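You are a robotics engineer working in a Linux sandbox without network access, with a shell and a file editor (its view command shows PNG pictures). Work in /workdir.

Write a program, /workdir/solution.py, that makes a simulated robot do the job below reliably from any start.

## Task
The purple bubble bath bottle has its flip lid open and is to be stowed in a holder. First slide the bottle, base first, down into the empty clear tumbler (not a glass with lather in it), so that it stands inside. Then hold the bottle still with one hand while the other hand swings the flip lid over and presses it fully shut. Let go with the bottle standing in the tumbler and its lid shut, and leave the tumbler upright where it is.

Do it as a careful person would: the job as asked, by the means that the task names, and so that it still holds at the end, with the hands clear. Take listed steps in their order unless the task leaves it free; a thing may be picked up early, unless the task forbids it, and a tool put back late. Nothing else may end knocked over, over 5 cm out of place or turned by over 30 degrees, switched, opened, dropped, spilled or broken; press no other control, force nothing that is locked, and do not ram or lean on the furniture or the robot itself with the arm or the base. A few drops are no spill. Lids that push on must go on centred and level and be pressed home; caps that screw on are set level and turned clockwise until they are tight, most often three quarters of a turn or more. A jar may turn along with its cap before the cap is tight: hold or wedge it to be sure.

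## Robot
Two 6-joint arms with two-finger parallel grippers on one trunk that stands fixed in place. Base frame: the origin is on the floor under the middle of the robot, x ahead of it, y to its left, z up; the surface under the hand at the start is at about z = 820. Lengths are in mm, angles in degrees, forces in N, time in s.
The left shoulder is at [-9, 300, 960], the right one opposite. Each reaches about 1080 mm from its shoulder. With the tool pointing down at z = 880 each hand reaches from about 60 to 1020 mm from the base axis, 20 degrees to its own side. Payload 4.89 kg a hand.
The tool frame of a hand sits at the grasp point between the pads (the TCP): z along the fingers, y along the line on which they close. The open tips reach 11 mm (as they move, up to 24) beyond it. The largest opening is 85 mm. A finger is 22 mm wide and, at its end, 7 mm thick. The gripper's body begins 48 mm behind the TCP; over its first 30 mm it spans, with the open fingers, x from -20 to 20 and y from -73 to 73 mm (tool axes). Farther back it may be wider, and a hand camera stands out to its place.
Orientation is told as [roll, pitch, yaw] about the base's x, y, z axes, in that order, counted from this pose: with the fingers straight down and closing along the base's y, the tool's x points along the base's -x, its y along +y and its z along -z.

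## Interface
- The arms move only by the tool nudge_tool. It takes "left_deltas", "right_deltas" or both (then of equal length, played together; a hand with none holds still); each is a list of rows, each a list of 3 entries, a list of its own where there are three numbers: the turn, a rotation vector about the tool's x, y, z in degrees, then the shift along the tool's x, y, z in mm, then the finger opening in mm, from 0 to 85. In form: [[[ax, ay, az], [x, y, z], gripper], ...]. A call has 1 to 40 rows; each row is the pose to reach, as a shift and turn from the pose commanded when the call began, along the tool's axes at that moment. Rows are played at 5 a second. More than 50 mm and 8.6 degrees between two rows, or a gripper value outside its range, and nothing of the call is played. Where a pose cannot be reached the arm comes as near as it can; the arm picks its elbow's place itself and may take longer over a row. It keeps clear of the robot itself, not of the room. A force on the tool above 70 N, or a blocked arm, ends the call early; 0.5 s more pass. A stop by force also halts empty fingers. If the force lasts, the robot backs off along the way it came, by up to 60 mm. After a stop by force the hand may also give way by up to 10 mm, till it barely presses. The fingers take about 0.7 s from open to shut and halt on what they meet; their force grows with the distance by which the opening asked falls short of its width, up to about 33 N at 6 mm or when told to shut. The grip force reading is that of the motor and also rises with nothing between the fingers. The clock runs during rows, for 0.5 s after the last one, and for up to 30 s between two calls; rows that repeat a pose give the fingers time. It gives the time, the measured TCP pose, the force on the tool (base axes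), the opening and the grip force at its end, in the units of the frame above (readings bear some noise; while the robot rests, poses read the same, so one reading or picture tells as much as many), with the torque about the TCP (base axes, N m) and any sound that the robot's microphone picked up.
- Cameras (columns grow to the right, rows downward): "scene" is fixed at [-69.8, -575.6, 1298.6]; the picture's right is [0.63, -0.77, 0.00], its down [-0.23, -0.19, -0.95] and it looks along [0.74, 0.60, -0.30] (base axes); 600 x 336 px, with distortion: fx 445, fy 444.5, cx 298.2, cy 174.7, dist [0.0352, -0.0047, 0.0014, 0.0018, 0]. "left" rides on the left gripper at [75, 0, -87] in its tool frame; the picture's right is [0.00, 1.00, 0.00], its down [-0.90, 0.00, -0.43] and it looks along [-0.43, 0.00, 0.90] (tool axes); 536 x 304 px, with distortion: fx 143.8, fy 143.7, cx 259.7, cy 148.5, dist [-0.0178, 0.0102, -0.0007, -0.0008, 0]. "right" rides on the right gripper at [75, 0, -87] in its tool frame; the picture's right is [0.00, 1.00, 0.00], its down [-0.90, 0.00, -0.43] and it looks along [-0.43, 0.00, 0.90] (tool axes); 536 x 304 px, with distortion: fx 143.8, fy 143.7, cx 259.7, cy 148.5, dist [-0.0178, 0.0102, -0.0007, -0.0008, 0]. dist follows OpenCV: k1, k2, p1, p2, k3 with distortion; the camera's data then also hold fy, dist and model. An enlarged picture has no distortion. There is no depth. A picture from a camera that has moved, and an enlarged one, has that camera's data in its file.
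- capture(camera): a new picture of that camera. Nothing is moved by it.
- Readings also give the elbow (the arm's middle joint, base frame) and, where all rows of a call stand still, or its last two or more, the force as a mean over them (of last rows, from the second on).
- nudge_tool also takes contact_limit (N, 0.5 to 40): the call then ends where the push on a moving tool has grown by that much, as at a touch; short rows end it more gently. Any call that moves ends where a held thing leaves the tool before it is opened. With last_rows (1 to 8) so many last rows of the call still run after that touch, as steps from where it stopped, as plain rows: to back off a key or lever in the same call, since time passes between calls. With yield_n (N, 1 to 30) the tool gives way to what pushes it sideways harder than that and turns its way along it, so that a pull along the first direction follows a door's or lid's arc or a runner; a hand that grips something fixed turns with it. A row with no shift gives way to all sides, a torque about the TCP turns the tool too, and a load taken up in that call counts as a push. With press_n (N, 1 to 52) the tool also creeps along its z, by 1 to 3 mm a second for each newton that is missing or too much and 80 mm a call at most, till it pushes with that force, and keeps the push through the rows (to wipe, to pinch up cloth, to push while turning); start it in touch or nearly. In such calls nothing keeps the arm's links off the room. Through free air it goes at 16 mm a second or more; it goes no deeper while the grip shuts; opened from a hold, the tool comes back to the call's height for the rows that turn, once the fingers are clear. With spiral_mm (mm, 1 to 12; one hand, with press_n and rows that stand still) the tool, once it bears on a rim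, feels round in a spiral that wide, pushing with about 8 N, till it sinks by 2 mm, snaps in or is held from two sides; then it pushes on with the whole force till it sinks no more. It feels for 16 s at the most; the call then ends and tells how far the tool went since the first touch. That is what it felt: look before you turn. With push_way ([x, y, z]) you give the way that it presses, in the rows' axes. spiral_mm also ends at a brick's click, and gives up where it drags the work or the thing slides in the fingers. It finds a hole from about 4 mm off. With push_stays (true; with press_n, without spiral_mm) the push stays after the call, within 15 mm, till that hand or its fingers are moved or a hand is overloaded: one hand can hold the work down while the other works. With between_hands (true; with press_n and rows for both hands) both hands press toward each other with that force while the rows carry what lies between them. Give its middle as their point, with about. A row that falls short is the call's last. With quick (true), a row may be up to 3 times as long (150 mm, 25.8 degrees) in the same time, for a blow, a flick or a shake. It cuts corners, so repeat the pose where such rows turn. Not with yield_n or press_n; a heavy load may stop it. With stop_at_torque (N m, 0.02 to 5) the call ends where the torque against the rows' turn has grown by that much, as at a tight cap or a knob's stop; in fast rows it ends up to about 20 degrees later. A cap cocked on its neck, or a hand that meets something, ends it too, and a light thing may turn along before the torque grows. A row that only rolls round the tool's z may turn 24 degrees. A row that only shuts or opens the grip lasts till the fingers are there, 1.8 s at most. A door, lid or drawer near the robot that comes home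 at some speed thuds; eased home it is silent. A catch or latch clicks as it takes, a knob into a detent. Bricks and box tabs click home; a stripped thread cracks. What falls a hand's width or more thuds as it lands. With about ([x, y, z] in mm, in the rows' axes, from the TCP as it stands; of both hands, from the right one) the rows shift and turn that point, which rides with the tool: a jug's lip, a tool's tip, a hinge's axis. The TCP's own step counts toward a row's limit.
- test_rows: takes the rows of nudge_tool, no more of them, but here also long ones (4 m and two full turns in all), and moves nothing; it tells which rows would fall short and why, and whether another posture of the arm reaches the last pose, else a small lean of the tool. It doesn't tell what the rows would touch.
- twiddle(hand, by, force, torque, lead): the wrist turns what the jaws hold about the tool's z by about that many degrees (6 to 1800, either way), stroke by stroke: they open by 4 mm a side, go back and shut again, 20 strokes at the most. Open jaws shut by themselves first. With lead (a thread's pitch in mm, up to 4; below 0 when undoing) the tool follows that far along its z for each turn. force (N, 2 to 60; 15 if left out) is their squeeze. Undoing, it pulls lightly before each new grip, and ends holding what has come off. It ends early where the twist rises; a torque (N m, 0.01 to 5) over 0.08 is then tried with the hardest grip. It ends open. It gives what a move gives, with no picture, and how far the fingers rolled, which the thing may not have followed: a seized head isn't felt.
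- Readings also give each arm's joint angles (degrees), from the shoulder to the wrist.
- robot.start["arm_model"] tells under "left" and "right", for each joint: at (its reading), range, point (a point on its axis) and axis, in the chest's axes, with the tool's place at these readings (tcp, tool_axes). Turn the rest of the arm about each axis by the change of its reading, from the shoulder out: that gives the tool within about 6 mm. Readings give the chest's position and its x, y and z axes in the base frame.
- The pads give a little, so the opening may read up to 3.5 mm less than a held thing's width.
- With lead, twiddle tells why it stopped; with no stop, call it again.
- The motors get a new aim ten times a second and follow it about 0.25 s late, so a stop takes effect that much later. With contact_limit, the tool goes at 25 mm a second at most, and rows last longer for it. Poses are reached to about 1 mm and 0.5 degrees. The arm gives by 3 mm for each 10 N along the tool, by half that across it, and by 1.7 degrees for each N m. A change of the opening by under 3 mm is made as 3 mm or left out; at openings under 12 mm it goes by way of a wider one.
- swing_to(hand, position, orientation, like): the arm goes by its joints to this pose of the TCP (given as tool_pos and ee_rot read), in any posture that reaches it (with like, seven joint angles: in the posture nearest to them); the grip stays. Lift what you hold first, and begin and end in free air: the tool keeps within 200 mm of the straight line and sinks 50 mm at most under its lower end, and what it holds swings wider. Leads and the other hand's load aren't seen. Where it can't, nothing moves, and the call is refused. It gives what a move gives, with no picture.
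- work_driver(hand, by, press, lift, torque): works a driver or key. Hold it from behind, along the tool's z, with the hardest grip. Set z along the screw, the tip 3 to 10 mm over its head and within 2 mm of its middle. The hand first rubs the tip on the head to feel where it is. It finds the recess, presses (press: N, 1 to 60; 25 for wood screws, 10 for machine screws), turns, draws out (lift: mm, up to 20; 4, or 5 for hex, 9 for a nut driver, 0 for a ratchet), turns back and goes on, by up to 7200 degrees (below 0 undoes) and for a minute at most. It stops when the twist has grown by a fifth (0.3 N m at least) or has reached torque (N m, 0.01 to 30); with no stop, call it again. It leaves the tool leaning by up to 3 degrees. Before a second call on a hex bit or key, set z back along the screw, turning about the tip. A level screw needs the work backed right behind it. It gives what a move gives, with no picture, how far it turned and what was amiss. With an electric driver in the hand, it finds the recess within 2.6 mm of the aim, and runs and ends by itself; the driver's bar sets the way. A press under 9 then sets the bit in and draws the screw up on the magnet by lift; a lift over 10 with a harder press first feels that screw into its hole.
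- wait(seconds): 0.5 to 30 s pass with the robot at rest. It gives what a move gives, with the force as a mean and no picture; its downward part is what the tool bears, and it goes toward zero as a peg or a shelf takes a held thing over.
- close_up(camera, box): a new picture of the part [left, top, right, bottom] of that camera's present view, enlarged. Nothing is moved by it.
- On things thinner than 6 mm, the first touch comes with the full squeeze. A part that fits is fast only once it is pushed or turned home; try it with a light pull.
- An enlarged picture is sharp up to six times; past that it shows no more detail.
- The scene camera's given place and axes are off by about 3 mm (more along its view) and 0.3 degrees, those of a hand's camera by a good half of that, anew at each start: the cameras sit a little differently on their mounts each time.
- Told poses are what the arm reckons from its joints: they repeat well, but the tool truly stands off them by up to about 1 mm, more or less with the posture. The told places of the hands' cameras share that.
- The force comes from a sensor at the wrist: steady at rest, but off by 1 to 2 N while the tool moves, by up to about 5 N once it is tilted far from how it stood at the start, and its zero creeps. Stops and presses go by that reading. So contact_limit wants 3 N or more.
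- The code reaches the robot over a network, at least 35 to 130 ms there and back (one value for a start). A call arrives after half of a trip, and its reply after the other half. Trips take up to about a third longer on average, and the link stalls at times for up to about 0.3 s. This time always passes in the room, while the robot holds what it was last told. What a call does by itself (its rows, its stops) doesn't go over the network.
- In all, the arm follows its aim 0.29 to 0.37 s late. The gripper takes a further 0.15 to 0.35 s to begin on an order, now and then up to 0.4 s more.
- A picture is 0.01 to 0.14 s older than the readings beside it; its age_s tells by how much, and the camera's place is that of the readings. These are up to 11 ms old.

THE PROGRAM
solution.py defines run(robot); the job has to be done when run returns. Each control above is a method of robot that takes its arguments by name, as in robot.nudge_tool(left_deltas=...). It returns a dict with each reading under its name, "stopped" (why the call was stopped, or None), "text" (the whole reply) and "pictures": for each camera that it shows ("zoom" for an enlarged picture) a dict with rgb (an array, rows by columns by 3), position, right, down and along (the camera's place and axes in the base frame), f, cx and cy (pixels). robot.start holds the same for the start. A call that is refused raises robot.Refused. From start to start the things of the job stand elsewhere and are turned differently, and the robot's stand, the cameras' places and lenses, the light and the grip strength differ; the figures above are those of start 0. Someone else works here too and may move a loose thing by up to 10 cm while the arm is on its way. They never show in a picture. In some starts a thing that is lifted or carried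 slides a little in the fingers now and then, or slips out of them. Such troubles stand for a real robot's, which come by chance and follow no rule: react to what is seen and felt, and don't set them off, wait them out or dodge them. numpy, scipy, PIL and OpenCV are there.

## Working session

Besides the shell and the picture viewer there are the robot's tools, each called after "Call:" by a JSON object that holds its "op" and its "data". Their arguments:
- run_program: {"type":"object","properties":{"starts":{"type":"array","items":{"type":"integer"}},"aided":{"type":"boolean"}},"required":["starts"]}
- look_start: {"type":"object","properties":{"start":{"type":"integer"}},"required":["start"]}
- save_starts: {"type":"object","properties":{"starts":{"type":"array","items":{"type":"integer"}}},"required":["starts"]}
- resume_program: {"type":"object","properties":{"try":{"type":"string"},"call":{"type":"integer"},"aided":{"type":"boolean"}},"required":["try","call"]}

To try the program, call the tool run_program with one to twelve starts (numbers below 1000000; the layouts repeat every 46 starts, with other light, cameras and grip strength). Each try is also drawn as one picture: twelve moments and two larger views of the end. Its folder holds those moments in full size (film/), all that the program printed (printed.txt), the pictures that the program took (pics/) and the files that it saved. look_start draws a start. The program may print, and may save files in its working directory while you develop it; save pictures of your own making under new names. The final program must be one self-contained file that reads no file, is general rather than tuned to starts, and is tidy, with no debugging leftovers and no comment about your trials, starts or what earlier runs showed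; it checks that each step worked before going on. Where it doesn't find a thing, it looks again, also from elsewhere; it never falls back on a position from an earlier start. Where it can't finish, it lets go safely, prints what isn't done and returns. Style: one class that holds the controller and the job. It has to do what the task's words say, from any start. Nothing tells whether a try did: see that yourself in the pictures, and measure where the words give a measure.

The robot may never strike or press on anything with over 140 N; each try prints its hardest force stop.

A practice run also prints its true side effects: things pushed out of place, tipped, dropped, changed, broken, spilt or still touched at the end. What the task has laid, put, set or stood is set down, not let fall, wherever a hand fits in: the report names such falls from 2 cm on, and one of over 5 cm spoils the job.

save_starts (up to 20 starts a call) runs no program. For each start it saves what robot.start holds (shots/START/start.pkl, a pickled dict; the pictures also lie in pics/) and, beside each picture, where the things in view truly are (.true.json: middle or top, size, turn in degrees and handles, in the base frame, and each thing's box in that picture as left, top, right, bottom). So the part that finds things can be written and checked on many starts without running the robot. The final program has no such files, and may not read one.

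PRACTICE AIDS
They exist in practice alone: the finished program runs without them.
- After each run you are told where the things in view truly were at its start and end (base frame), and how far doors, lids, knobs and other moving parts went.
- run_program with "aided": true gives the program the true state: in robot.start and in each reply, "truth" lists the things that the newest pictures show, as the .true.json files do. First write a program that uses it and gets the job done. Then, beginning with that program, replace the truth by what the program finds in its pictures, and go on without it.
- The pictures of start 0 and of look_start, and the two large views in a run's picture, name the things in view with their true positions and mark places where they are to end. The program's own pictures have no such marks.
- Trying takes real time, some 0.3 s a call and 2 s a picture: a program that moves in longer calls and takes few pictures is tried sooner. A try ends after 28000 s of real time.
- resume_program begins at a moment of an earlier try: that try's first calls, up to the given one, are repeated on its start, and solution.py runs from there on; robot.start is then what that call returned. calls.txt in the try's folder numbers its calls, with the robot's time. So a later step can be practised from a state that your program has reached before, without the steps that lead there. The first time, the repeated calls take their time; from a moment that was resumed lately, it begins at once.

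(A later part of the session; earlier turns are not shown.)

Call:
{"op": "run_program", "data": {"starts": [4,9,10,12,16,18,21,31], "aided": true}}

```text
start 4: the program ran to its end; ended at 10 s after 19 calls; force stops 0; side effects: none; picture: runs/013_start4/film.png
truly, at the start (base frame, mm): bubble bath bottle middle [689.0, -155.0, 908.0], turned 141.0 degrees; spare tumbler middle [390.0, -420.0, 866.0], turned 16.0 degrees; bubble bath bottle flip lid middle [670.0, -178.0, 1014.0], turned to 110.0 degrees (shut 0.0, open 150.0)
truly, at the end (base frame, mm): bubble bath bottle middle [689.0, -155.0, 908.0], turned 141.0 degrees; spare tumbler middle [390.0, -420.0, 866.0], turned 16.0 degrees; bubble bath bottle flip lid middle [670.0, -178.0, 1014.0], turned to 110.0 degrees (shut 0.0, open 150.0); white lid middle [870.0, -170.0, 1030.0], turned -105.0 degrees; lid middle [738.0, 60.0, 964.0], turned -135.0 degrees; wall cabinet mirror door middle [762.0, 634.0, 1429.0], turned to 0.0 degrees (shut 0.0, open 105.0); deodorant can middle [738.0, 60.0, 897.0], turned -135.0 degrees; water bottle middle [870.0, -170.0, 926.0], turned -105.0 degrees
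truly, parts that move: bubble bath bottle flip lid turns from 0 (shut) to 150 (open) degrees: 110 at the start, 110 to 110 on the way, 110 at the end; wall cabinet mirror door turns from 0 (shut) to 105 (open) degrees: 0 at the start, 0 to 0 on the way, 0 at the end; dish soap pump slides from 0 (shut) to 15 (open) mm: -0 at the start, -0 to -0 on the way, -0 at the end

start 9: the program ran to its end; ended at 9 s after 19 calls; force stops 0; side effects: none; picture: runs/013_start9/film.png
truly, at the start (base frame, mm): bubble bath bottle middle [644.0, -35.0, 908.0], turned 163.0 degrees; spare tumbler middle [537.0, -283.0, 866.0], turned 93.0 degrees; bubble bath bottle flip lid middle [635.0, -63.0, 1014.0], turned to 110.0 degrees (shut 0.0, open 150.0); white lid middle [834.0, -205.0, 1030.0], turned -105.0 degrees; lid middle [705.0, 26.0, 964.0], turned -135.0 degrees
truly, at the end (base frame, mm): bubble bath bottle middle [644.0, -35.0, 908.0], turned 163.0 degrees; spare tumbler middle [537.0, -283.0, 866.0], turned 93.0 degrees; bubble bath bottle flip lid middle [635.0, -63.0, 1014.0], turned to 110.0 degrees (shut 0.0, open 150.0); white lid middle [834.0, -205.0, 1030.0], turned -105.0 degrees; lid middle [705.0, 26.0, 964.0], turned -135.0 degrees; wall cabinet mirror door middle [726.0, 599.0, 1429.0], turned to 0.0 degrees (shut 0.0, open 105.0); water bottle middle [834.0, -205.0, 926.0], turned -105.0 degrees; dish soap pump middle [934.0, -229.0, 991.0], slid to -0.0 (shut 0.0, open 15.0); deodorant can middle [705.0, 26.0, 897.0], turned -135.0 degrees
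truly, parts that move: bubble bath bottle flip lid turns from 0 (shut) to 150 (open) degrees: 110 at the start, 110 to 110 on the way, 110 at the end; wall cabinet mirror door turns from 0 (shut) to 105 (open) degrees: 0 at the start, 0 to 0 on the way, 0 at the end; dish soap pump slides from 0 (shut) to 15 (open) mm: -0 at the start, -0 to -0 on the way, -0 at the end

start 10: the program ran to its end; ended at 11 s after 19 calls; force stops 0; side effects: none; picture: runs/013_start10/film.png
truly, at the start (base frame, mm): bubble bath bottle middle [903.0, 61.0, 908.0], turned -54.0 degrees; spare tumbler middle [843.0, -52.0, 866.0], turned 127.0 degrees; bubble bath bottle flip lid middle [927.0, 78.0, 1014.0], turned to 110.0 degrees (shut 0.0, open 150.0); lid middle [780.0, 160.0, 964.0], turned -90.0 degrees; deodorant can middle [780.0, 160.0, 897.0], turned -90.0 degrees; wall cabinet mirror door middle [391.0, 587.0, 1429.0], turned to 0.0 degrees (shut 0.0, open 105.0)
truly, at the end (base frame, mm): bubble bath bottle middle [903.0, 61.0, 908.0], turned -54.0 degrees; spare tumbler middle [843.0, -52.0, 866.0], turned 127.0 degrees; bubble bath bottle flip lid middle [927.0, 78.0, 1014.0], turned to 110.0 degrees (shut 0.0, open 150.0); lid middle [780.0, 160.0, 964.0], turned -90.0 degrees; deodorant can middle [780.0, 160.0, 897.0], turned -90.0 degrees; wall cabinet mirror door middle [391.0, 587.0, 1429.0], turned to 0.0 degrees (shut 0.0, open 105.0)
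truly, parts that move: bubble bath bottle flip lid turns from 0 (shut) to 150 (open) degrees: 110 at the start, 110 to 110 on the way, 110 at the end; wall cabinet mirror door turns from 0 (shut) to 105 (open) degrees: 0 at the start, 0 to 0 on the way, 0 at the end

start 12: the program ran to its end; ended at 10 s after 19 calls; force stops 0; side effects: none; picture: runs/013_start12/film.png
truly, at the start (base frame, mm): bubble bath bottle middle [415.0, 169.0, 908.0], turned 49.0 degrees; spare tumbler middle [366.0, 21.0, 866.0], turned -89.0 degrees; bubble bath bottle flip lid middle [392.0, 188.0, 1014.0], turned to 110.0 degrees (shut 0.0, open 150.0); lid middle [430.0, 585.0, 964.0], turned -90.0 degrees; white lid middle [685.0, 445.0, 1030.0], turned -60.0 degrees; deodorant can middle [430.0, 585.0, 897.0], turned -90.0 degrees; water bottle middle [685.0, 445.0, 926.0], turned -60.0 degrees
truly, at the end (base frame, mm): bubble bath bottle middle [415.0, 169.0, 908.0], turned 49.0 degrees; spare tumbler middle [366.0, 21.0, 866.0], turned -89.0 degrees; bubble bath bottle flip lid middle [392.0, 188.0, 1014.0], turned to 110.0 degrees (shut 0.0, open 150.0); white lid middle [685.0, 445.0, 1030.0], turned -60.0 degrees; dish soap pump middle [773.0, 499.0, 991.0], slid to -0.0 (shut 0.0, open 15.0); water bottle middle [685.0, 445.0, 926.0], turned -60.0 degrees; microfibre cloth middle [634.0, -427.0, 827.0], its own corners [[567.0, -348.0, 821.0], [565.0, -361.0, 823.0], [561.0, -359.0, 827.0], [572.0, -351.0, 831.0]], 27% lying open; lid middle [430.0, 585.0, 964.0], turned -90.0 degrees; glass middle [786.0, -391.0, 857.0], turned -80.0 degrees; dish soap bottle middle [775.0, 505.0, 889.0], turned -70.0 degrees
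truly, parts that move: bubble bath bottle flip lid turns from 0 (shut) to 150 (open) degrees: 110 at the start, 110 to 110 on the way, 110 at the end; dish soap pump slides from 0 (shut) to 15 (open) mm: -0 at the start, -0 to -0 on the way, -0 at the end; tap lever turns from 0 (shut) to 25 (open) degrees: -0 at the start, -0 to -0 on the way, -0 at the end

start 16: the program ran to its end; ended at 12 s after 19 calls; force stops 0; side effects: none; picture: runs/013_start16/film.png
truly, at the start (base frame, mm): bubble bath bottle middle [471.0, 633.0, 908.0], turned 97.0 degrees; spare tumbler middle [488.0, 199.0, 866.0], turned -170.0 degrees; bubble bath bottle flip lid middle [442.0, 629.0, 1014.0], turned to 110.0 degrees (shut 0.0, open 150.0); lid middle [430.0, 731.0, 964.0], turned -90.0 degrees; deodorant can middle [430.0, 731.0, 897.0], turned -90.0 degrees; wall cabinet mirror door middle [41.0, 937.0, 1429.0], turned to 0.0 degrees (shut 0.0, open 105.0)
truly, at the end (base frame, mm): bubble bath bottle middle [471.0, 633.0, 908.0], turned 97.0 degrees; spare tumbler middle [488.0, 199.0, 866.0], turned -170.0 degrees; bubble bath bottle flip lid middle [442.0, 629.0, 1014.0], turned to 110.0 degrees (shut 0.0, open 150.0); white lid middle [685.0, 445.0, 1030.0], turned -60.0 degrees; dish soap pump middle [773.0, 499.0, 991.0], slid to -0.0 (shut 0.0, open 15.0); water bottle middle [685.0, 445.0, 926.0], turned -60.0 degrees; microfibre cloth middle [634.0, -427.0, 827.0], its own corners [[567.0, -348.0, 821.0], [565.0, -361.0, 823.0], [561.0, -359.0, 827.0], [572.0, -351.0, 831.0]], 27% lying open; glass middle [786.0, -391.0, 857.0], turned -80.0 degrees; dish soap bottle middle [775.0, 505.0, 889.0], turned -70.0 degrees
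truly, parts that move: bubble bath bottle flip lid turns from 0 (shut) to 150 (open) degrees: 110 at the start, 110 to 110 on the way, 110 at the end; wall cabinet mirror door turns from 0 (shut) to 105 (open) degrees: 0 at the start, 0 to 0 on the way, 0 at the end; dish soap pump slides from 0 (shut) to 15 (open) mm: -0 at the start, -0 to -0 on the way, -0 at the end; tap lever turns from 0 (shut) to 25 (open) degrees: -0 at the start, -0 to -0 on the way, -0 at the end

start 18: the program ran to its end; ended at 11 s after 19 calls; force stops 0; side effects: none; picture: runs/013_start18/film.png
truly, at the start (base frame, mm): bubble bath bottle middle [563.0, 324.0, 908.0], turned -8.0 degrees; spare tumbler middle [552.0, 428.0, 866.0], turned 20.0 degrees; bubble bath bottle flip lid middle [567.0, 353.0, 1014.0], turned to 110.0 degrees (shut 0.0, open 150.0); lid middle [430.0, 661.0, 964.0], turned -90.0 degrees; white lid middle [685.0, 495.0, 1030.0], turned -60.0 degrees; deodorant can middle [430.0, 661.0, 897.0], turned -90.0 degrees; water bottle middle [685.0, 495.0, 926.0], turned -60.0 degrees
truly, at the end (base frame, mm): bubble bath bottle middle [563.0, 324.0, 908.0], turned -8.0 degrees; spare tumbler middle [552.0, 428.0, 866.0], turned 20.0 degrees; bubble bath bottle flip lid middle [567.0, 353.0, 1014.0], turned to 110.0 degrees (shut 0.0, open 150.0); white lid middle [685.0, 495.0, 1030.0], turned -60.0 degrees; water bottle middle [685.0, 495.0, 926.0], turned -60.0 degrees; dish soap pump middle [773.0, 549.0, 991.0], slid to -0.0 (shut 0.0, open 15.0); microfibre cloth middle [634.0, -377.0, 827.0], its own corners [[567.0, -298.0, 821.0], [565.0, -311.0, 823.0], [561.0, -309.0, 827.0], [572.0, -301.0, 831.0]], 27% lying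 open; glass middle [786.0, -341.0, 857.0], turned -80.0 degrees
truly, parts that move: bubble bath bottle flip lid turns from 0 (shut) to 150 (open) degrees: 110 at the start, 110 to 110 on the way, 110 at the end; dish soap pump slides from 0 (shut) to 15 (open) mm: -0 at the start, -0 to -0 on the way, -0 at the end

start 21: the program ran to its end; ended at 10 s after 19 calls; force stops 0; side effects: none; picture: runs/013_start21/film.png
truly, at the start (base frame, mm): bubble bath bottle middle [926.0, 52.0, 908.0], turned 94.0 degrees; spare tumbler middle [762.0, -15.0, 866.0], turned -15.0 degrees; bubble bath bottle flip lid middle [896.0, 50.0, 1014.0], turned to 110.0 degrees (shut 0.0, open 150.0)
truly, at the end (base frame, mm): bubble bath bottle middle [926.0, 52.0, 908.0], turned 94.0 degrees; spare tumbler middle [762.0, -15.0, 866.0], turned -15.0 degrees; bubble bath bottle flip lid middle [896.0, 50.0, 1014.0], turned to 110.0 degrees (shut 0.0, open 150.0); white lid middle [870.0, -240.0, 1030.0], turned -105.0 degrees; wall cabinet mirror door middle [762.0, 563.0, 1429.0], turned to 0.0 degrees (shut 0.0, open 105.0); water bottle middle [870.0, -240.0, 926.0], turned -105.0 degrees; dish soap pump middle [970.0, -264.0, 991.0], slid to -0.0 (shut 0.0, open 15.0); lid middle [949.0, 200.0, 964.0], turned -135.0 degrees
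truly, parts that move: bubble bath bottle flip lid turns from 0 (shut) to 150 (open) degrees: 110 at the start, 110 to 110 on the way, 110 at the end; wall cabinet mirror door turns from 0 (shut) to 105 (open) degrees: 0 at the start, 0 to 0 on the way, 0 at the end; dish soap pump slides from 0 (shut) to 15 (open) mm: -0 at the start, -0 to -0 on the way, -0 at the end

start 31: the program ran to its end; ended at 10 s after 19 calls; force stops 0; side effects: none; picture: runs/013_start31/film.png
truly, at the start (base frame, mm): bubble bath bottle middle [910.0, 267.0, 908.0], turned -142.0 degrees; spare tumbler middle [689.0, 14.0, 866.0], turned -65.0 degrees; bubble bath bottle flip lid middle [928.0, 243.0, 1014.0], turned to 110.0 degrees (shut 0.0, open 150.0); wall cabinet mirror door middle [762.0, 634.0, 1429.0], turned to 0.0 degrees (shut 0.0, open 105.0)
truly, at the end (base frame, mm): bubble bath bottle middle [910.0, 267.0, 908.0], turned -142.0 degrees; spare tumbler middle [689.0, 14.0, 866.0], turned -65.0 degrees; bubble bath bottle flip lid middle [928.0, 243.0, 1014.0], turned to 110.0 degrees (shut 0.0, open 150.0); white lid middle [870.0, -170.0, 1030.0], turned -105.0 degrees; wall cabinet mirror door middle [762.0, 634.0, 1429.0], turned to 0.0 degrees (shut 0.0, open 105.0); water bottle middle [870.0, -170.0, 926.0], turned -105.0 degrees
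truly, parts that move: bubble bath bottle flip lid turns from 0 (shut) to 150 (open) degrees: 110 at the start, 110 to 110 on the way, 110 at the end; wall cabinet mirror door turns from 0 (shut) to 105 (open) degrees: 0 at the start, 0 to 0 on the way, 0 at the end; dish soap pump slides from 0 (shut) to 15 (open) mm: -0 at the start, -0 to -0 on the way, -0 at the end
```

```bash
cd /workdir; python3 - <<'E'
import pickle,numpy as np,cv2
ims=[]
for s,idx in((12,(3,4,14)),(16,(5,8,12)),(31,(3,9,13))):
    V,T=pickle.load(open(f'runs/013_start{s}/out.pkl','rb'))
    for i in idx: ims.append(V[i]['rgb'][:,:,::-1])
cv2.imwrite('view/a.png',np.vstack([np.hstack(ims[i:i+3]) for i in range(0,9,3)]))
V,T=pickle.load(open(f'runs/013_start12/out.pkl','rb')); print(T['glass'])
E
```

```text
{'name': 'glass', 'centre': [786.0, -391.0, 857.0], 'size': [86.0, 84.0, 75.0], 'yaw': -80.0, 'tilt': 0, 'foot_top_z': [820.0, 895.0]}
```

View /workdir/view/a.png

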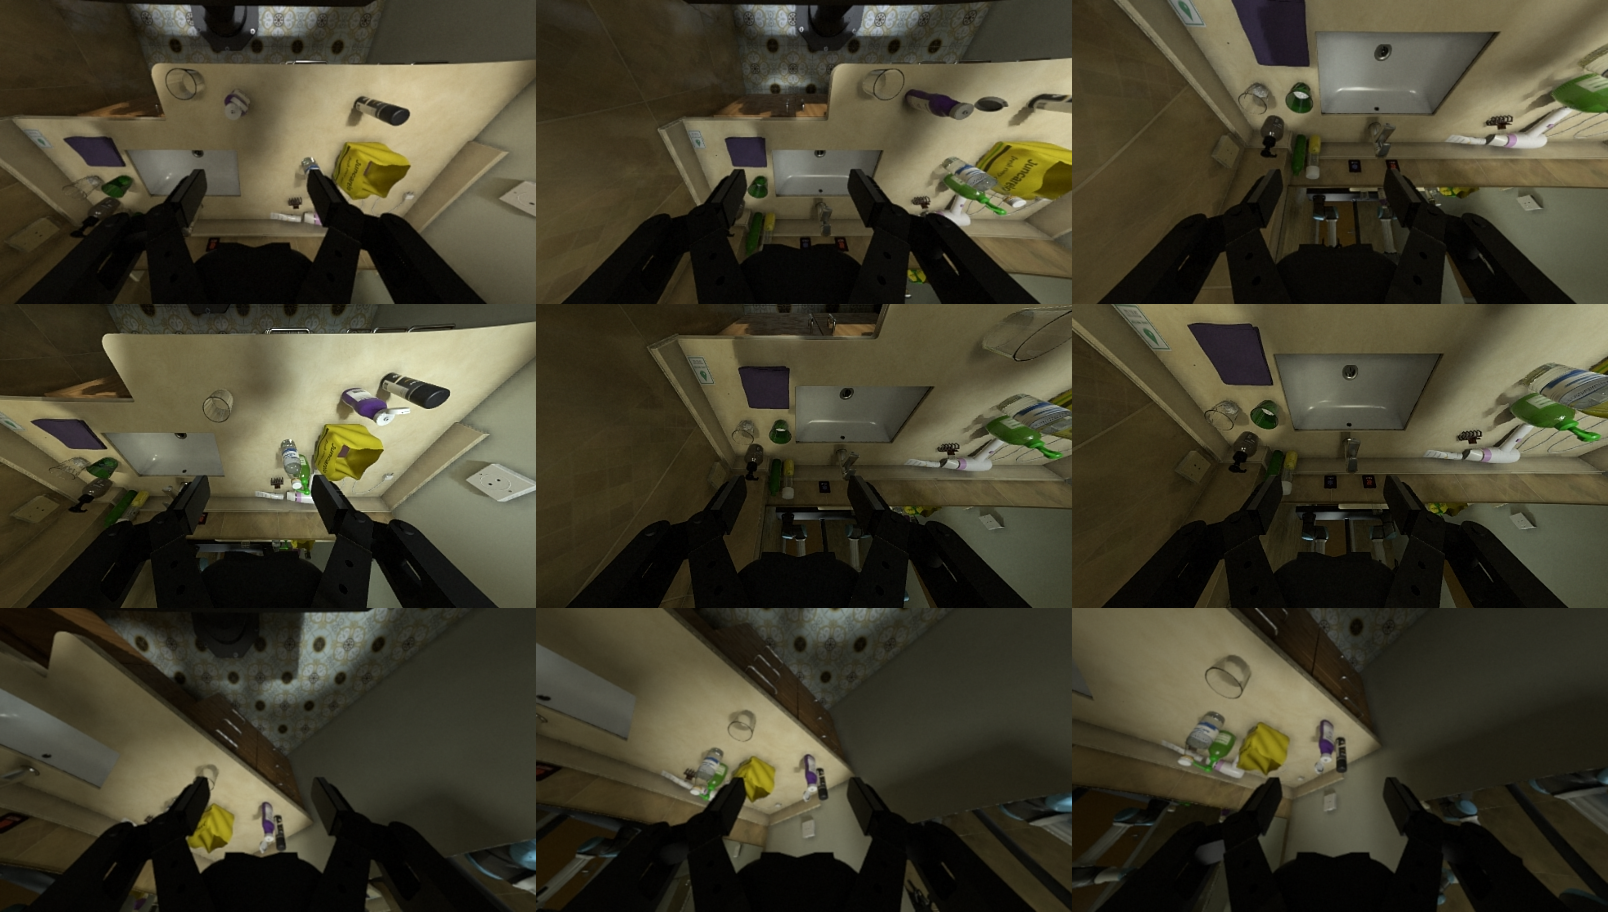

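```bash
cd /workdir; cat > dev/p1.py <<'E'
import numpy as np, cv2, pickle, time, sys
from scipy import ndimage
def project(view,pts):
    d=pts-view['position']; z=np.maximum(d@view['along'],1e-3)
    x,y=d@view['right']/z,d@view['down']/z
    if 'dist' in view:
        k1,k2,p1,p2=view['dist'][:4]; r2=np.minimum(x*x+y*y,5); g=1+k1*r2+k2*r2*r2
        x,y=x*g+2*p1*x*y+p2*(r2+2*x*x),y*g+p1*(r2+2*y*y)+2*p2*x*y
    return np.stack([view['cx']+view['f']*x,view['cy']+view.get('fy',view['f'])*y],-1)
def sample(img,uv,border=np.nan):
    uv=np.clip(uv,-9,9999).astype(np.float32)
    return cv2.remap(img,uv[...,0],uv[...,1],cv2.INTER_LINEAR,borderMode=cv2.BORDER_CONSTANT,borderValue=(border,)*4)
def prep(v):
    rgb=cv2.GaussianBlur(v['rgb'].astype(np.float32),(0,0),0.6); r,g,b=rgb.transpose(2,0,1)
    v['purple']=np.clip(((np.minimum(1.4*r,b)-g)/(np.maximum(b,g)+10)-0.12)/0.2,0,1).astype(np.float32)
    v['grey']=np.log(rgb.mean(2)+12).astype(np.float32)
    return v
def grid(step,z):
    x,y=np.meshgrid(np.arange(150,1150,step),np.arange(-800,900,step)); return np.stack([x,y,0*x+z],-1).astype(float)
def shifted(a,dx,dy): return cv2.warpAffine(a,np.float32([[1,0,-dx],[0,1,-dy]]),a.shape[::-1],borderMode=cv2.BORDER_REPLICATE)
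def rim_map(views,step=3):
    G=grid(step,911.5); S=[]
    for v in views:
        w=sample(v['grey'],project(v,G)); s=np.zeros(w.shape,np.float32)
        for t in np.arange(24)*np.pi/12:
            c,sn=np.cos(t)/step,np.sin(t)/step
            if t<np.pi-1e-6:
                ridge=np.minimum(shifted(w,7*c,7*sn),shifted(w,-7*c,-7*sn))-w
                ridge=np.nan_to_num(np.clip(ridge/0.08,0,1))
                s+=shifted(ridge,38.3*c,38.3*sn)+shifted(ridge,-38.3*c,-38.3*sn)
        S.append(cv2.dilate(s/24,np.ones((3,3))))
    return G,np.sort(S,0)[-5:].mean(0)
def blob_map(views,z,step=5):
    G=grid(step,z); S=[]
    for v in views:
        w=sample(v['purple'],project(v,G),0)
        S.append(cv2.GaussianBlur(w,(0,0),16/step)-cv2.GaussianBlur(w,(0,0),45/step))
    return G,np.sort(S,0)[-6:].mean(0)
def peaks(G,s,n=3):
    out=[]; s=s.copy()
    for _ in range(n):
        i=np.unravel_index(s.argmax(),s.shape); out.append((G[i][:2],round(float(s[i]),2))); s[np.linalg.norm(G-G[i],axis=-1)<60]=-1
    return out
if __name__=='__main__':
  for st in (4,9,10,12,16,18,21,31):
    V,T=pickle.load(open(f'/workdir/runs/013_start{st}/out.pkl','rb')); V=[prep(v) for v in V]; t=time.time()
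    print(st,'T',[((p-T['spare tumbler']['centre'][:2]).tolist(),s) for p,s in peaks(*rim_map(V))],round(time.time()-t,1))
    print(st,'B',[((p-T['bubble bath bottle']['centre'][:2]).tolist(),s) for p,s in peaks(*blob_map(V,950))],round(time.time()-t,1))
E
python3 dev/p1.py
```

```text
4 T [([0.0, -5.0], 0.66), ([468.0, 268.0], 0.29), ([-45.0, 487.0], 0.29)] 0.6
4 B [([-4.0, 0.0], 0.53), ([-44.0, 45.0], 0.24), ([-79.0, 95.0], 0.13)] 0.6
9 T [([-3.0, -1.0], 0.85), ([405.0, -16.0], 0.3), ([282.0, 104.0], 0.29)] 0.5
9 B [([-14.0, 10.0], 0.55), ([-59.0, -30.0], 0.13), ([36.0, 45.0], 0.07)] 0.5
10 T [([-6.0, 2.0], 0.59), ([159.0, 131.0], 0.32), ([-312.0, 329.0], 0.27)] 0.5
10 B [([-13.0, -11.0], 0.58), ([-53.0, 34.0], 0.22), ([22.0, 39.0], 0.15)] 0.5
12 T [([-6.0, -5.0], 0.87), ([405.0, -551.0], 0.57), ([309.0, 415.0], 0.35)] 0.5
12 B [([-10.0, -14.0], 0.39), ([155.0, -554.0], 0.26), ([155.0, -419.0], 0.2)] 0.5
16 T [([-2.0, -3.0], 0.93), ([286.0, -726.0], 0.61), ([193.0, 237.0], 0.36)] 0.5
16 B [([-6.0, -13.0], 0.55), ([-61.0, 12.0], 0.15), ([89.0, -1008.0], 0.07)] 0.6
18 T [([-3.0, -4.0], 0.85), ([219.0, -910.0], 0.5), ([123.0, 62.0], 0.32)] 0.5
18 B [([-18.0, -4.0], 0.48), ([2.0, -669.0], 0.08), ([12.0, -534.0], 0.08)] 0.5
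21 T [([-6.0, -2.0], 0.76), ([90.0, -230.0], 0.31), ([153.0, -122.0], 0.27)] 0.5
21 B [([-21.0, 8.0], 0.59), ([-56.0, -42.0], 0.25), ([39.0, 23.0], 0.15)] 0.6
31 T [([-5.0, -1.0], 0.86), ([166.0, -187.0], 0.31), ([196.0, 278.0], 0.29)] 0.5
31 B [([-20.0, 3.0], 0.58), ([-55.0, -47.0], 0.23), ([75.0, -37.0], 0.16)] 0.6
```

```bash
cd /workdir && ls -la . dev runs | head -120
```

```text
.:
total 40
drwxr-xr-x  8 agent agent 4096 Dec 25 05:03 .
drwxr-xr-x 22 root  root  4096 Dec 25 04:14 ..
drwxr-xr-x  2 agent agent 4096 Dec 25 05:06 dev
drwxr-xr-x  2 agent agent 4096 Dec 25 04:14 pics
drwxr-xr-x 21 agent agent 4096 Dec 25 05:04 runs
drwxr-xr-x 36 agent agent 4096 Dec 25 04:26 shots
-rw-r--r--  1 agent agent 2708 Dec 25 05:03 solution.py
drwxr-xr-x  3 agent agent 4096 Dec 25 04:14 start0
drwxr-xr-x  2 agent agent 4096 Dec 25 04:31 view

dev:
total 44
drwxr-xr-x 2 agent agent 4096 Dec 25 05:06 .
drwxr-xr-x 8 agent agent 4096 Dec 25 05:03 ..
-rw-r--r-- 1 agent agent  824 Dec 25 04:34 common.py
-rw-r--r-- 1 agent agent 5463 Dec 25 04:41 exp1.py
-rw-r--r-- 1 agent agent 2421 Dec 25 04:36 kin.py
-rw-r--r-- 1 agent agent  867 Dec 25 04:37 kin_body.py
-rw-r--r-- 1 agent agent  411 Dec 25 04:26 mont.py
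-rw-r--r-- 1 agent agent 2658 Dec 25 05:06 p1.py
-rw-r--r-- 1 agent agent  717 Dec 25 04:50 rect.py
-rw-r--r-- 1 agent agent  857 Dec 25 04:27 summ.py

runs:
total 84
drwxr-xr-x 21 agent agent 4096 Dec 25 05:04 .
drwxr-xr-x  8 agent agent 4096 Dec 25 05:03 ..
drwxr-xr-x  4 agent agent 4096 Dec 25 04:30 003_start0
drwxr-xr-x  4 agent agent 4096 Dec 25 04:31 004_start0
drwxr-xr-x  4 agent agent 4096 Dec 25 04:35 005_start6
drwxr-xr-x  4 agent agent 4096 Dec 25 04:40 006_start0
drwxr-xr-x  4 agent agent 4096 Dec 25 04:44 007_start1
drwxr-xr-x  4 agent agent 4096 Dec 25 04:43 007_start29
drwxr-xr-x  3 agent agent 4096 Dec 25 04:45 008_start29
drwxr-xr-x  4 agent agent 4096 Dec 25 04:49 009_start29
drwxr-xr-x  4 agent agent 4096 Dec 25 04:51 010_start20
drwxr-xr-x  4 agent agent 4096 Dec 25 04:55 011_start29
drwxr-xr-x  4 agent agent 4096 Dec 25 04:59 012_start29
drwxr-xr-x  4 agent agent 4096 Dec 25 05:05 013_start10
drwxr-xr-x  4 agent agent 4096 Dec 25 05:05 013_start12
drwxr-xr-x  4 agent agent 4096 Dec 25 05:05 013_start16
drwxr-xr-x  4 agent agent 4096 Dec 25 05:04 013_start18
drwxr-xr-x  4 agent agent 4096 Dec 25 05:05 013_start21
drwxr-xr-x  4 agent agent 4096 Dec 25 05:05 013_start31
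drwxr-xr-x  4 agent agent 4096 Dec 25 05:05 013_start4
drwxr-xr-x  4 agent agent 4096 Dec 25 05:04 013_start9
```

```bash
cd /workdir && cat dev/common.py dev/kin_body.py dev/exp1.py dev/p1.py
```

```text
import numpy as np, pickle, time, os
from scipy.spatial.transform import Rotation as Rot
R0=np.diag([-1.,1,-1])
def pose(r,h):
    return np.array(r[h+'_tool_pos']), Rot.from_euler('xyz',r[h+'_ee_rot'],degrees=True).as_matrix()@R0
def rows(p0,Ra,p1,Rb,g,step=30):
    rv=Rot.from_matrix(Ra.T@Rb).as_rotvec(degrees=True); d=Ra.T@(p1-p0)
    n=int(max(1,np.ceil(np.linalg.norm(d)/step),np.ceil(np.linalg.norm(rv)/7)))
    return [[list(rv*k/n),list(d*k/n),g] for k in range(1,n+1)]
def toolR(az,el):
    a,e=np.radians([az,el])
    z=np.array([np.cos(a)*np.cos(e),np.sin(a)*np.cos(e),-np.sin(e)])
    y=np.array([-np.sin(a),np.cos(a),0])
    return np.c_[np.cross(y,z),y,z]
def proj(p,X):
    d=np.array(X)-p['position']; z=d@p['along']
    return np.stack([p['cx']+p['f']*(d@p['right'])/z,p['cy']+p['f']*(d@p['down'])/z],-1)
UP=np.array([0,0,1.])
def ik(s,p,R):
    B=np.array([60,-420.*s,960]); z=R[:,2]; d=p-242*z-B
    rr=np.hypot(d[0],d[1])
    if rr<140: return None
    phi=np.arctan2(d[1],d[0])-np.arcsin(s*134/rr)
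    u=np.array([np.cos(phi),np.sin(phi),0]); n=np.array([-u[1],u[0],0])
    a=np.cross(z,n); a/=np.linalg.norm(a)
    P=d-100*a; r,h=P@u,P[2]
    c=(r*r+h*h-425**2-392**2)/(2*425*392)
    if abs(c)>1: return None
    q4=np.arccos(c); q2=np.arctan2(r,h)-np.arctan2(392*np.sin(q4),425+392*c)
    q5=q2+q4+np.pi/2-np.arctan2(a@u,a[2]); q5=(q5+np.radians(76.5))%(2*np.pi)-np.radians(76.5)
    q6=np.arccos(s*z@n); q7=s*np.arctan2(np.cross(-a,R[:,0])@z,-a@R[:,0])
    return np.degrees([s*phi,q2,q4,q5,q6,q7])
LO=np.array([-170,-95,15,-60,15,-165]);HI=np.array([170,112,158,266,165,165])
def ok(s,p,R):
    q=ik(s,p,R); return q is not None and (q>LO).all() and (q<HI).all()
SG={'left':-1,'right':1}
def fk(s,q):
    q1,q2,q4,q5,q6,q7=np.radians(q); phi=s*q1
    u=np.array([np.cos(phi),np.sin(phi),0]); n=np.array([-u[1],u[0],0])
    dirn=lambda t:u*np.sin(t)+UP*np.cos(t)
    a=dirn(q2+q4+np.pi/2-q5)
    W=np.array([60,-420.*s,960])+425*dirn(q2)+392*dirn(q2+q4)+s*134*n+100*a
    z=np.cross(n,a)*np.sin(q6)+s*n*np.cos(q6)
    x=-a*np.cos(q7)+np.cross(z,-a)*np.sin(s*q7)
    return W+242*z,np.c_[x,np.cross(z,x),z]
def run(robot):
    st={'r':robot.start}; out=[]; gap={'left':85,'right':85}
    cmd={h:pose(robot.start,h) for h in SG}
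    TR={}
    def upd(r):
        for t in r.get('truth',[]): TR[t['name']]=t
        if 'left_tool_pos' in r: st['r']=r
    upd(robot.start)
    def info(tag,h):
        r=st['r']; b=TR['bubble bath bottle']; l=TR['bubble bath bottle flip lid']
        print(tag,r['t'],r[h+'_tool_pos'],'F',r[h+'_force'],r[h+'_moment'],'gap',r[h+'_finger_gap'],r[h+'_finger_force'],r['stopped'],[x for x in r['text'].split('\n') if x.startswith(('heard'))],'| B',b['centre'],b['yaw'],b['tilt'],'lid',l['now'],'T',TR['spare tumbler']['centre'])
    def play(h,poses,g=None,**kw):
        if g is not None: gap[h]=g
        for i in range(0,len(poses),40):
            p0,Ra=cmd[h]
            rr=[[list(Rot.from_matrix(Ra.T@R).as_rotvec(degrees=True)),list(Ra.T@(p-p0)),gap[h]] for p,R in poses[i:i+40]]
            r=robot.nudge_tool(**{h+'_deltas':rr},**kw); upd(r)
            cmd[h]=pose(r,h) if (r['stopped'] or 'press_n' in kw) else poses[i:i+40][-1]
            if r['stopped']: break
    def line(h,p1,R1,step=30,**kw):
        p0,Ra=cmd[h]; rv=Rot.from_matrix(R1@Ra.T).as_rotvec()
        n=int(max(1,np.ceil(np.linalg.norm(p1-p0)/step),np.ceil(np.degrees(np.linalg.norm(rv))/6)))
        play(h,[(p0+(p1-p0)*k/n,Rot.from_rotvec(rv*k/n).as_matrix()@Ra) for k in range(1,n+1)],**kw)
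    def jmove(h,p1,R1,**kw):
        s=SG[h]; qa=ik(s,*cmd[h]); qb=ik(s,p1,R1)
        for n in range(1,200):
            ps=[fk(s,qa+(qb-qa)*k/n) for k in range(n+1)]
            if all(np.linalg.norm(a[0]-b[0])<40 and Rot.from_matrix(a[1].T@b[1]).magnitude()<np.radians(7.5) for a,b in zip(ps,ps[1:])): break
        play(h,ps[1:],**kw)
    def shot(tag,h,pts=()):
        r=robot.capture(camera=h); upd(r); pc=r['pictures'][h]; zs=[]
        for X,half in pts:
            u,v=proj(pc,X); u=np.clip(u,half,536-half); v=np.clip(v,half,304-half)
            zs.append(robot.close_up(camera=h,box=[int(u-half),int(v-half),int(u+half),int(v+half)])['pictures']['zoom'])
        out.append(dict(tag=tag,h=h,pic=pc,zooms=zs,truth=dict(TR),pose=pose(st['r'],h)))
        info(tag,h)
    def bot():
        b=TR['bubble bath bottle']; return np.array(b['centre'])-[0,0,87.5],b['yaw']
    def tum(): return np.array(TR['spare tumbler']['centre'])-[0,0,46]
    base={h:np.array([60,-420*SG[h]]) for h in SG}
    azi=lambda h,X:np.degrees(np.arctan2(*(X[:2]-base[h])[::-1]))
    B,yaw=bot(); EL=35
    c=[]
    for h in SG:
        for k in(0,180):
            R=toolR(yaw+k,EL); G=B+[0,0,120]
            if all(ok(SG[h],X,R) for X in(G,G+[0,0,120],G-100*R[:,2])): c.append((abs((yaw+k-azi(h,B)+180)%360-180),h,k))
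    _,H,k=min(c); O='left' if H=='right' else 'right'; print(H,k)
    line(O,np.array([380,-400*SG[O],1250.]),toolR(0,90))
    R=toolR(yaw+k,EL); G=B+[0,0,120]-5*R[:,2]
    jmove(H,G-100*R[:,2]+[0,0,100],R); shot('high',H,[(B+[0,0,110],75)])
    B,yaw=bot(); R=toolR(yaw+k,EL); G=B+[0,0,120]-5*R[:,2]
    line(H,G-80*R[:,2],R); shot('pre',H,[(B+[0,0,100],100),(B+[0,0,180],40)])
    B,yaw=bot(); R=toolR(yaw+k,EL); G=B+[0,0,120]-5*R[:,2]
    line(H,G,R,step=15); shot('at',H)
    line(H,G,R,g=0); shot('grip',H)
    line(H,G+[0,0,110],R,step=15); shot('lift',H,[(B+[0,0,130],70)])
    b,_=bot(); up=930-b[2]
    if up>3: line(H,cmd[H][0]+[0,0,up],R,step=15); shot('lift2',H)
    T=tum(); R2=toolR(azi(H,T),EL); G2=T+[0,0,230]-5*R2[:,2]; G2[2]=cmd[H][0][2]
    line(H,G2+70*R2[:,1]-30*np.cross(R2[:,1],UP),R2); shot('side',H,[(T+[0,0,92],70)])
    T=tum(); G2=T+[0,0,230]-5*R2[:,2]
    b,_=bot(); off=(T-b)*[1,1,0]; print('off',off)
    if b[2]<920:
        line(H,cmd[H][0]+[0,0,930-b[2]],R2)
    G2=cmd[H][0]+off
    line(H,G2,R2); shot('hover',H,[(T+[0,0,92],70)])
    line(H,G2-[0,0,115],R2,step=5,contact_limit=6); shot('in',H,[(T+[0,0,92],100)])
    l=TR['bubble bath bottle flip lid']; piv=np.array(l['pivot']); b,_=bot()
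    f=(b-piv)*[1,1,0]; f/=np.linalg.norm(f)
    el=[e for e in(90,75,60,45) if ok(SG[O],piv,toolR(azi(O,piv),e)) and ok(SG[O],piv+[0,0,120],toolR(azi(O,piv),e))][0]
    Rc=toolR(azi(O,piv),el); print('closer',O,el)
    tip=np.array([[x,y,24.] for x in(-11,11) for y in(-6.5,6.5)])@Rc.T
    def at(al,r=30,th=9):
        a=np.radians(al); t=f*np.cos(a)+UP*np.sin(a); n=-f*np.sin(a)+UP*np.cos(a)
        cor=tip[np.argmin(tip@n-1e-3*(tip@t))]; side=np.cross(UP,f); mid=tip.mean(0)
        return piv+r*t+th*n-cor+side*((cor-mid)@side)
    jmove(O,at(130)+[0,0,90],Rc,g=0); shot('over',O,[(piv,40)])
    line(O,at(130),Rc,step=15); shot('behind',H)
    play(O,[(at(a,r=33),Rc) for a in np.arange(120,9,-10)]); shot('swing',H); info('   closer',O)
    line(O,cmd[O][0]-[0,0,16],Rc,step=2,contact_limit=12); upd(robot.capture(camera=H)); info('press',O)
    line(O,cmd[O][0]+[0,0,60],Rc); shot('shut',O,[(piv,40)]); shot('shut',H,[(piv,40)])
    line(H,*cmd[H],g=85); line(H,cmd[H][0]-90*R2[:,2],R2,step=15); shot('end',H,[(T+[0,0,100],100),(piv,40)])
    pickle.dump(out,open('out.pkl','wb'))
import numpy as np, cv2, pickle, time, sys
from scipy import ndimage
def project(view,pts):
    d=pts-view['position']; z=np.maximum(d@view['along'],1e-3)
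    x,y=d@view['right']/z,d@view['down']/z
    if 'dist' in view:
        k1,k2,p1,p2=view['dist'][:4]; r2=np.minimum(x*x+y*y,5); g=1+k1*r2+k2*r2*r2
        x,y=x*g+2*p1*x*y+p2*(r2+2*x*x),y*g+p1*(r2+2*y*y)+2*p2*x*y
    return np.stack([view['cx']+view['f']*x,view['cy']+view.get('fy',view['f'])*y],-1)
def sample(img,uv,border=np.nan):
    uv=np.clip(uv,-9,9999).astype(np.float32)
    return cv2.remap(img,uv[...,0],uv[...,1],cv2.INTER_LINEAR,borderMode=cv2.BORDER_CONSTANT,borderValue=(border,)*4)
def prep(v):
    rgb=cv2.GaussianBlur(v['rgb'].astype(np.float32),(0,0),0.6); r,g,b=rgb.transpose(2,0,1)
    v['purple']=np.clip(((np.minimum(1.4*r,b)-g)/(np.maximum(b,g)+10)-0.12)/0.2,0,1).astype(np.float32)
    v['grey']=np.log(rgb.mean(2)+12).astype(np.float32)
    return v
def grid(step,z):
    x,y=np.meshgrid(np.arange(150,1150,step),np.arange(-800,900,step)); return np.stack([x,y,0*x+z],-1).astype(float)
def shifted(a,dx,dy): return cv2.warpAffine(a,np.float32([[1,0,-dx],[0,1,-dy]]),a.shape[::-1],borderMode=cv2.BORDER_REPLICATE)
def rim_map(views,step=3):
    G=grid(step,911.5); S=[]
    for v in views:
        w=sample(v['grey'],project(v,G)); s=np.zeros(w.shape,np.float32)
        for t in np.arange(24)*np.pi/12:
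            c,sn=np.cos(t)/step,np.sin(t)/step
            if t<np.pi-1e-6:
                ridge=np.minimum(shifted(w,7*c,7*sn),shifted(w,-7*c,-7*sn))-w
                ridge=np.nan_to_num(np.clip(ridge/0.08,0,1))
                s+=shifted(ridge,38.3*c,38.3*sn)+shifted(ridge,-38.3*c,-38.3*sn)
        S.append(cv2.dilate(s/24,np.ones((3,3))))
    return G,np.sort(S,0)[-5:].mean(0)
def blob_map(views,z,step=5):
    G=grid(step,z); S=[]
    for v in views:
        w=sample(v['purple'],project(v,G),0)
        S.append(cv2.GaussianBlur(w,(0,0),16/step)-cv2.GaussianBlur(w,(0,0),45/step))
    return G,np.sort(S,0)[-6:].mean(0)
def peaks(G,s,n=3):
    out=[]; s=s.copy()
    for _ in range(n):
        i=np.unravel_index(s.argmax(),s.shape); out.append((G[i][:2],round(float(s[i]),2))); s[np.linalg.norm(G-G[i],axis=-1)<60]=-1
    return out
if __name__=='__main__':
  for st in (4,9,10,12,16,18,21,31):
    V,T=pickle.load(open(f'/workdir/runs/013_start{st}/out.pkl','rb')); V=[prep(v) for v in V]; t=time.time()
    print(st,'T',[((p-T['spare tumbler']['centre'][:2]).tolist(),s) for p,s in peaks(*rim_map(V))],round(time.time()-t,1))
    print(st,'B',[((p-T['bubble bath bottle']['centre'][:2]).tolist(),s) for p,s in peaks(*blob_map(V,950))],round(time.time()-t,1))
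```

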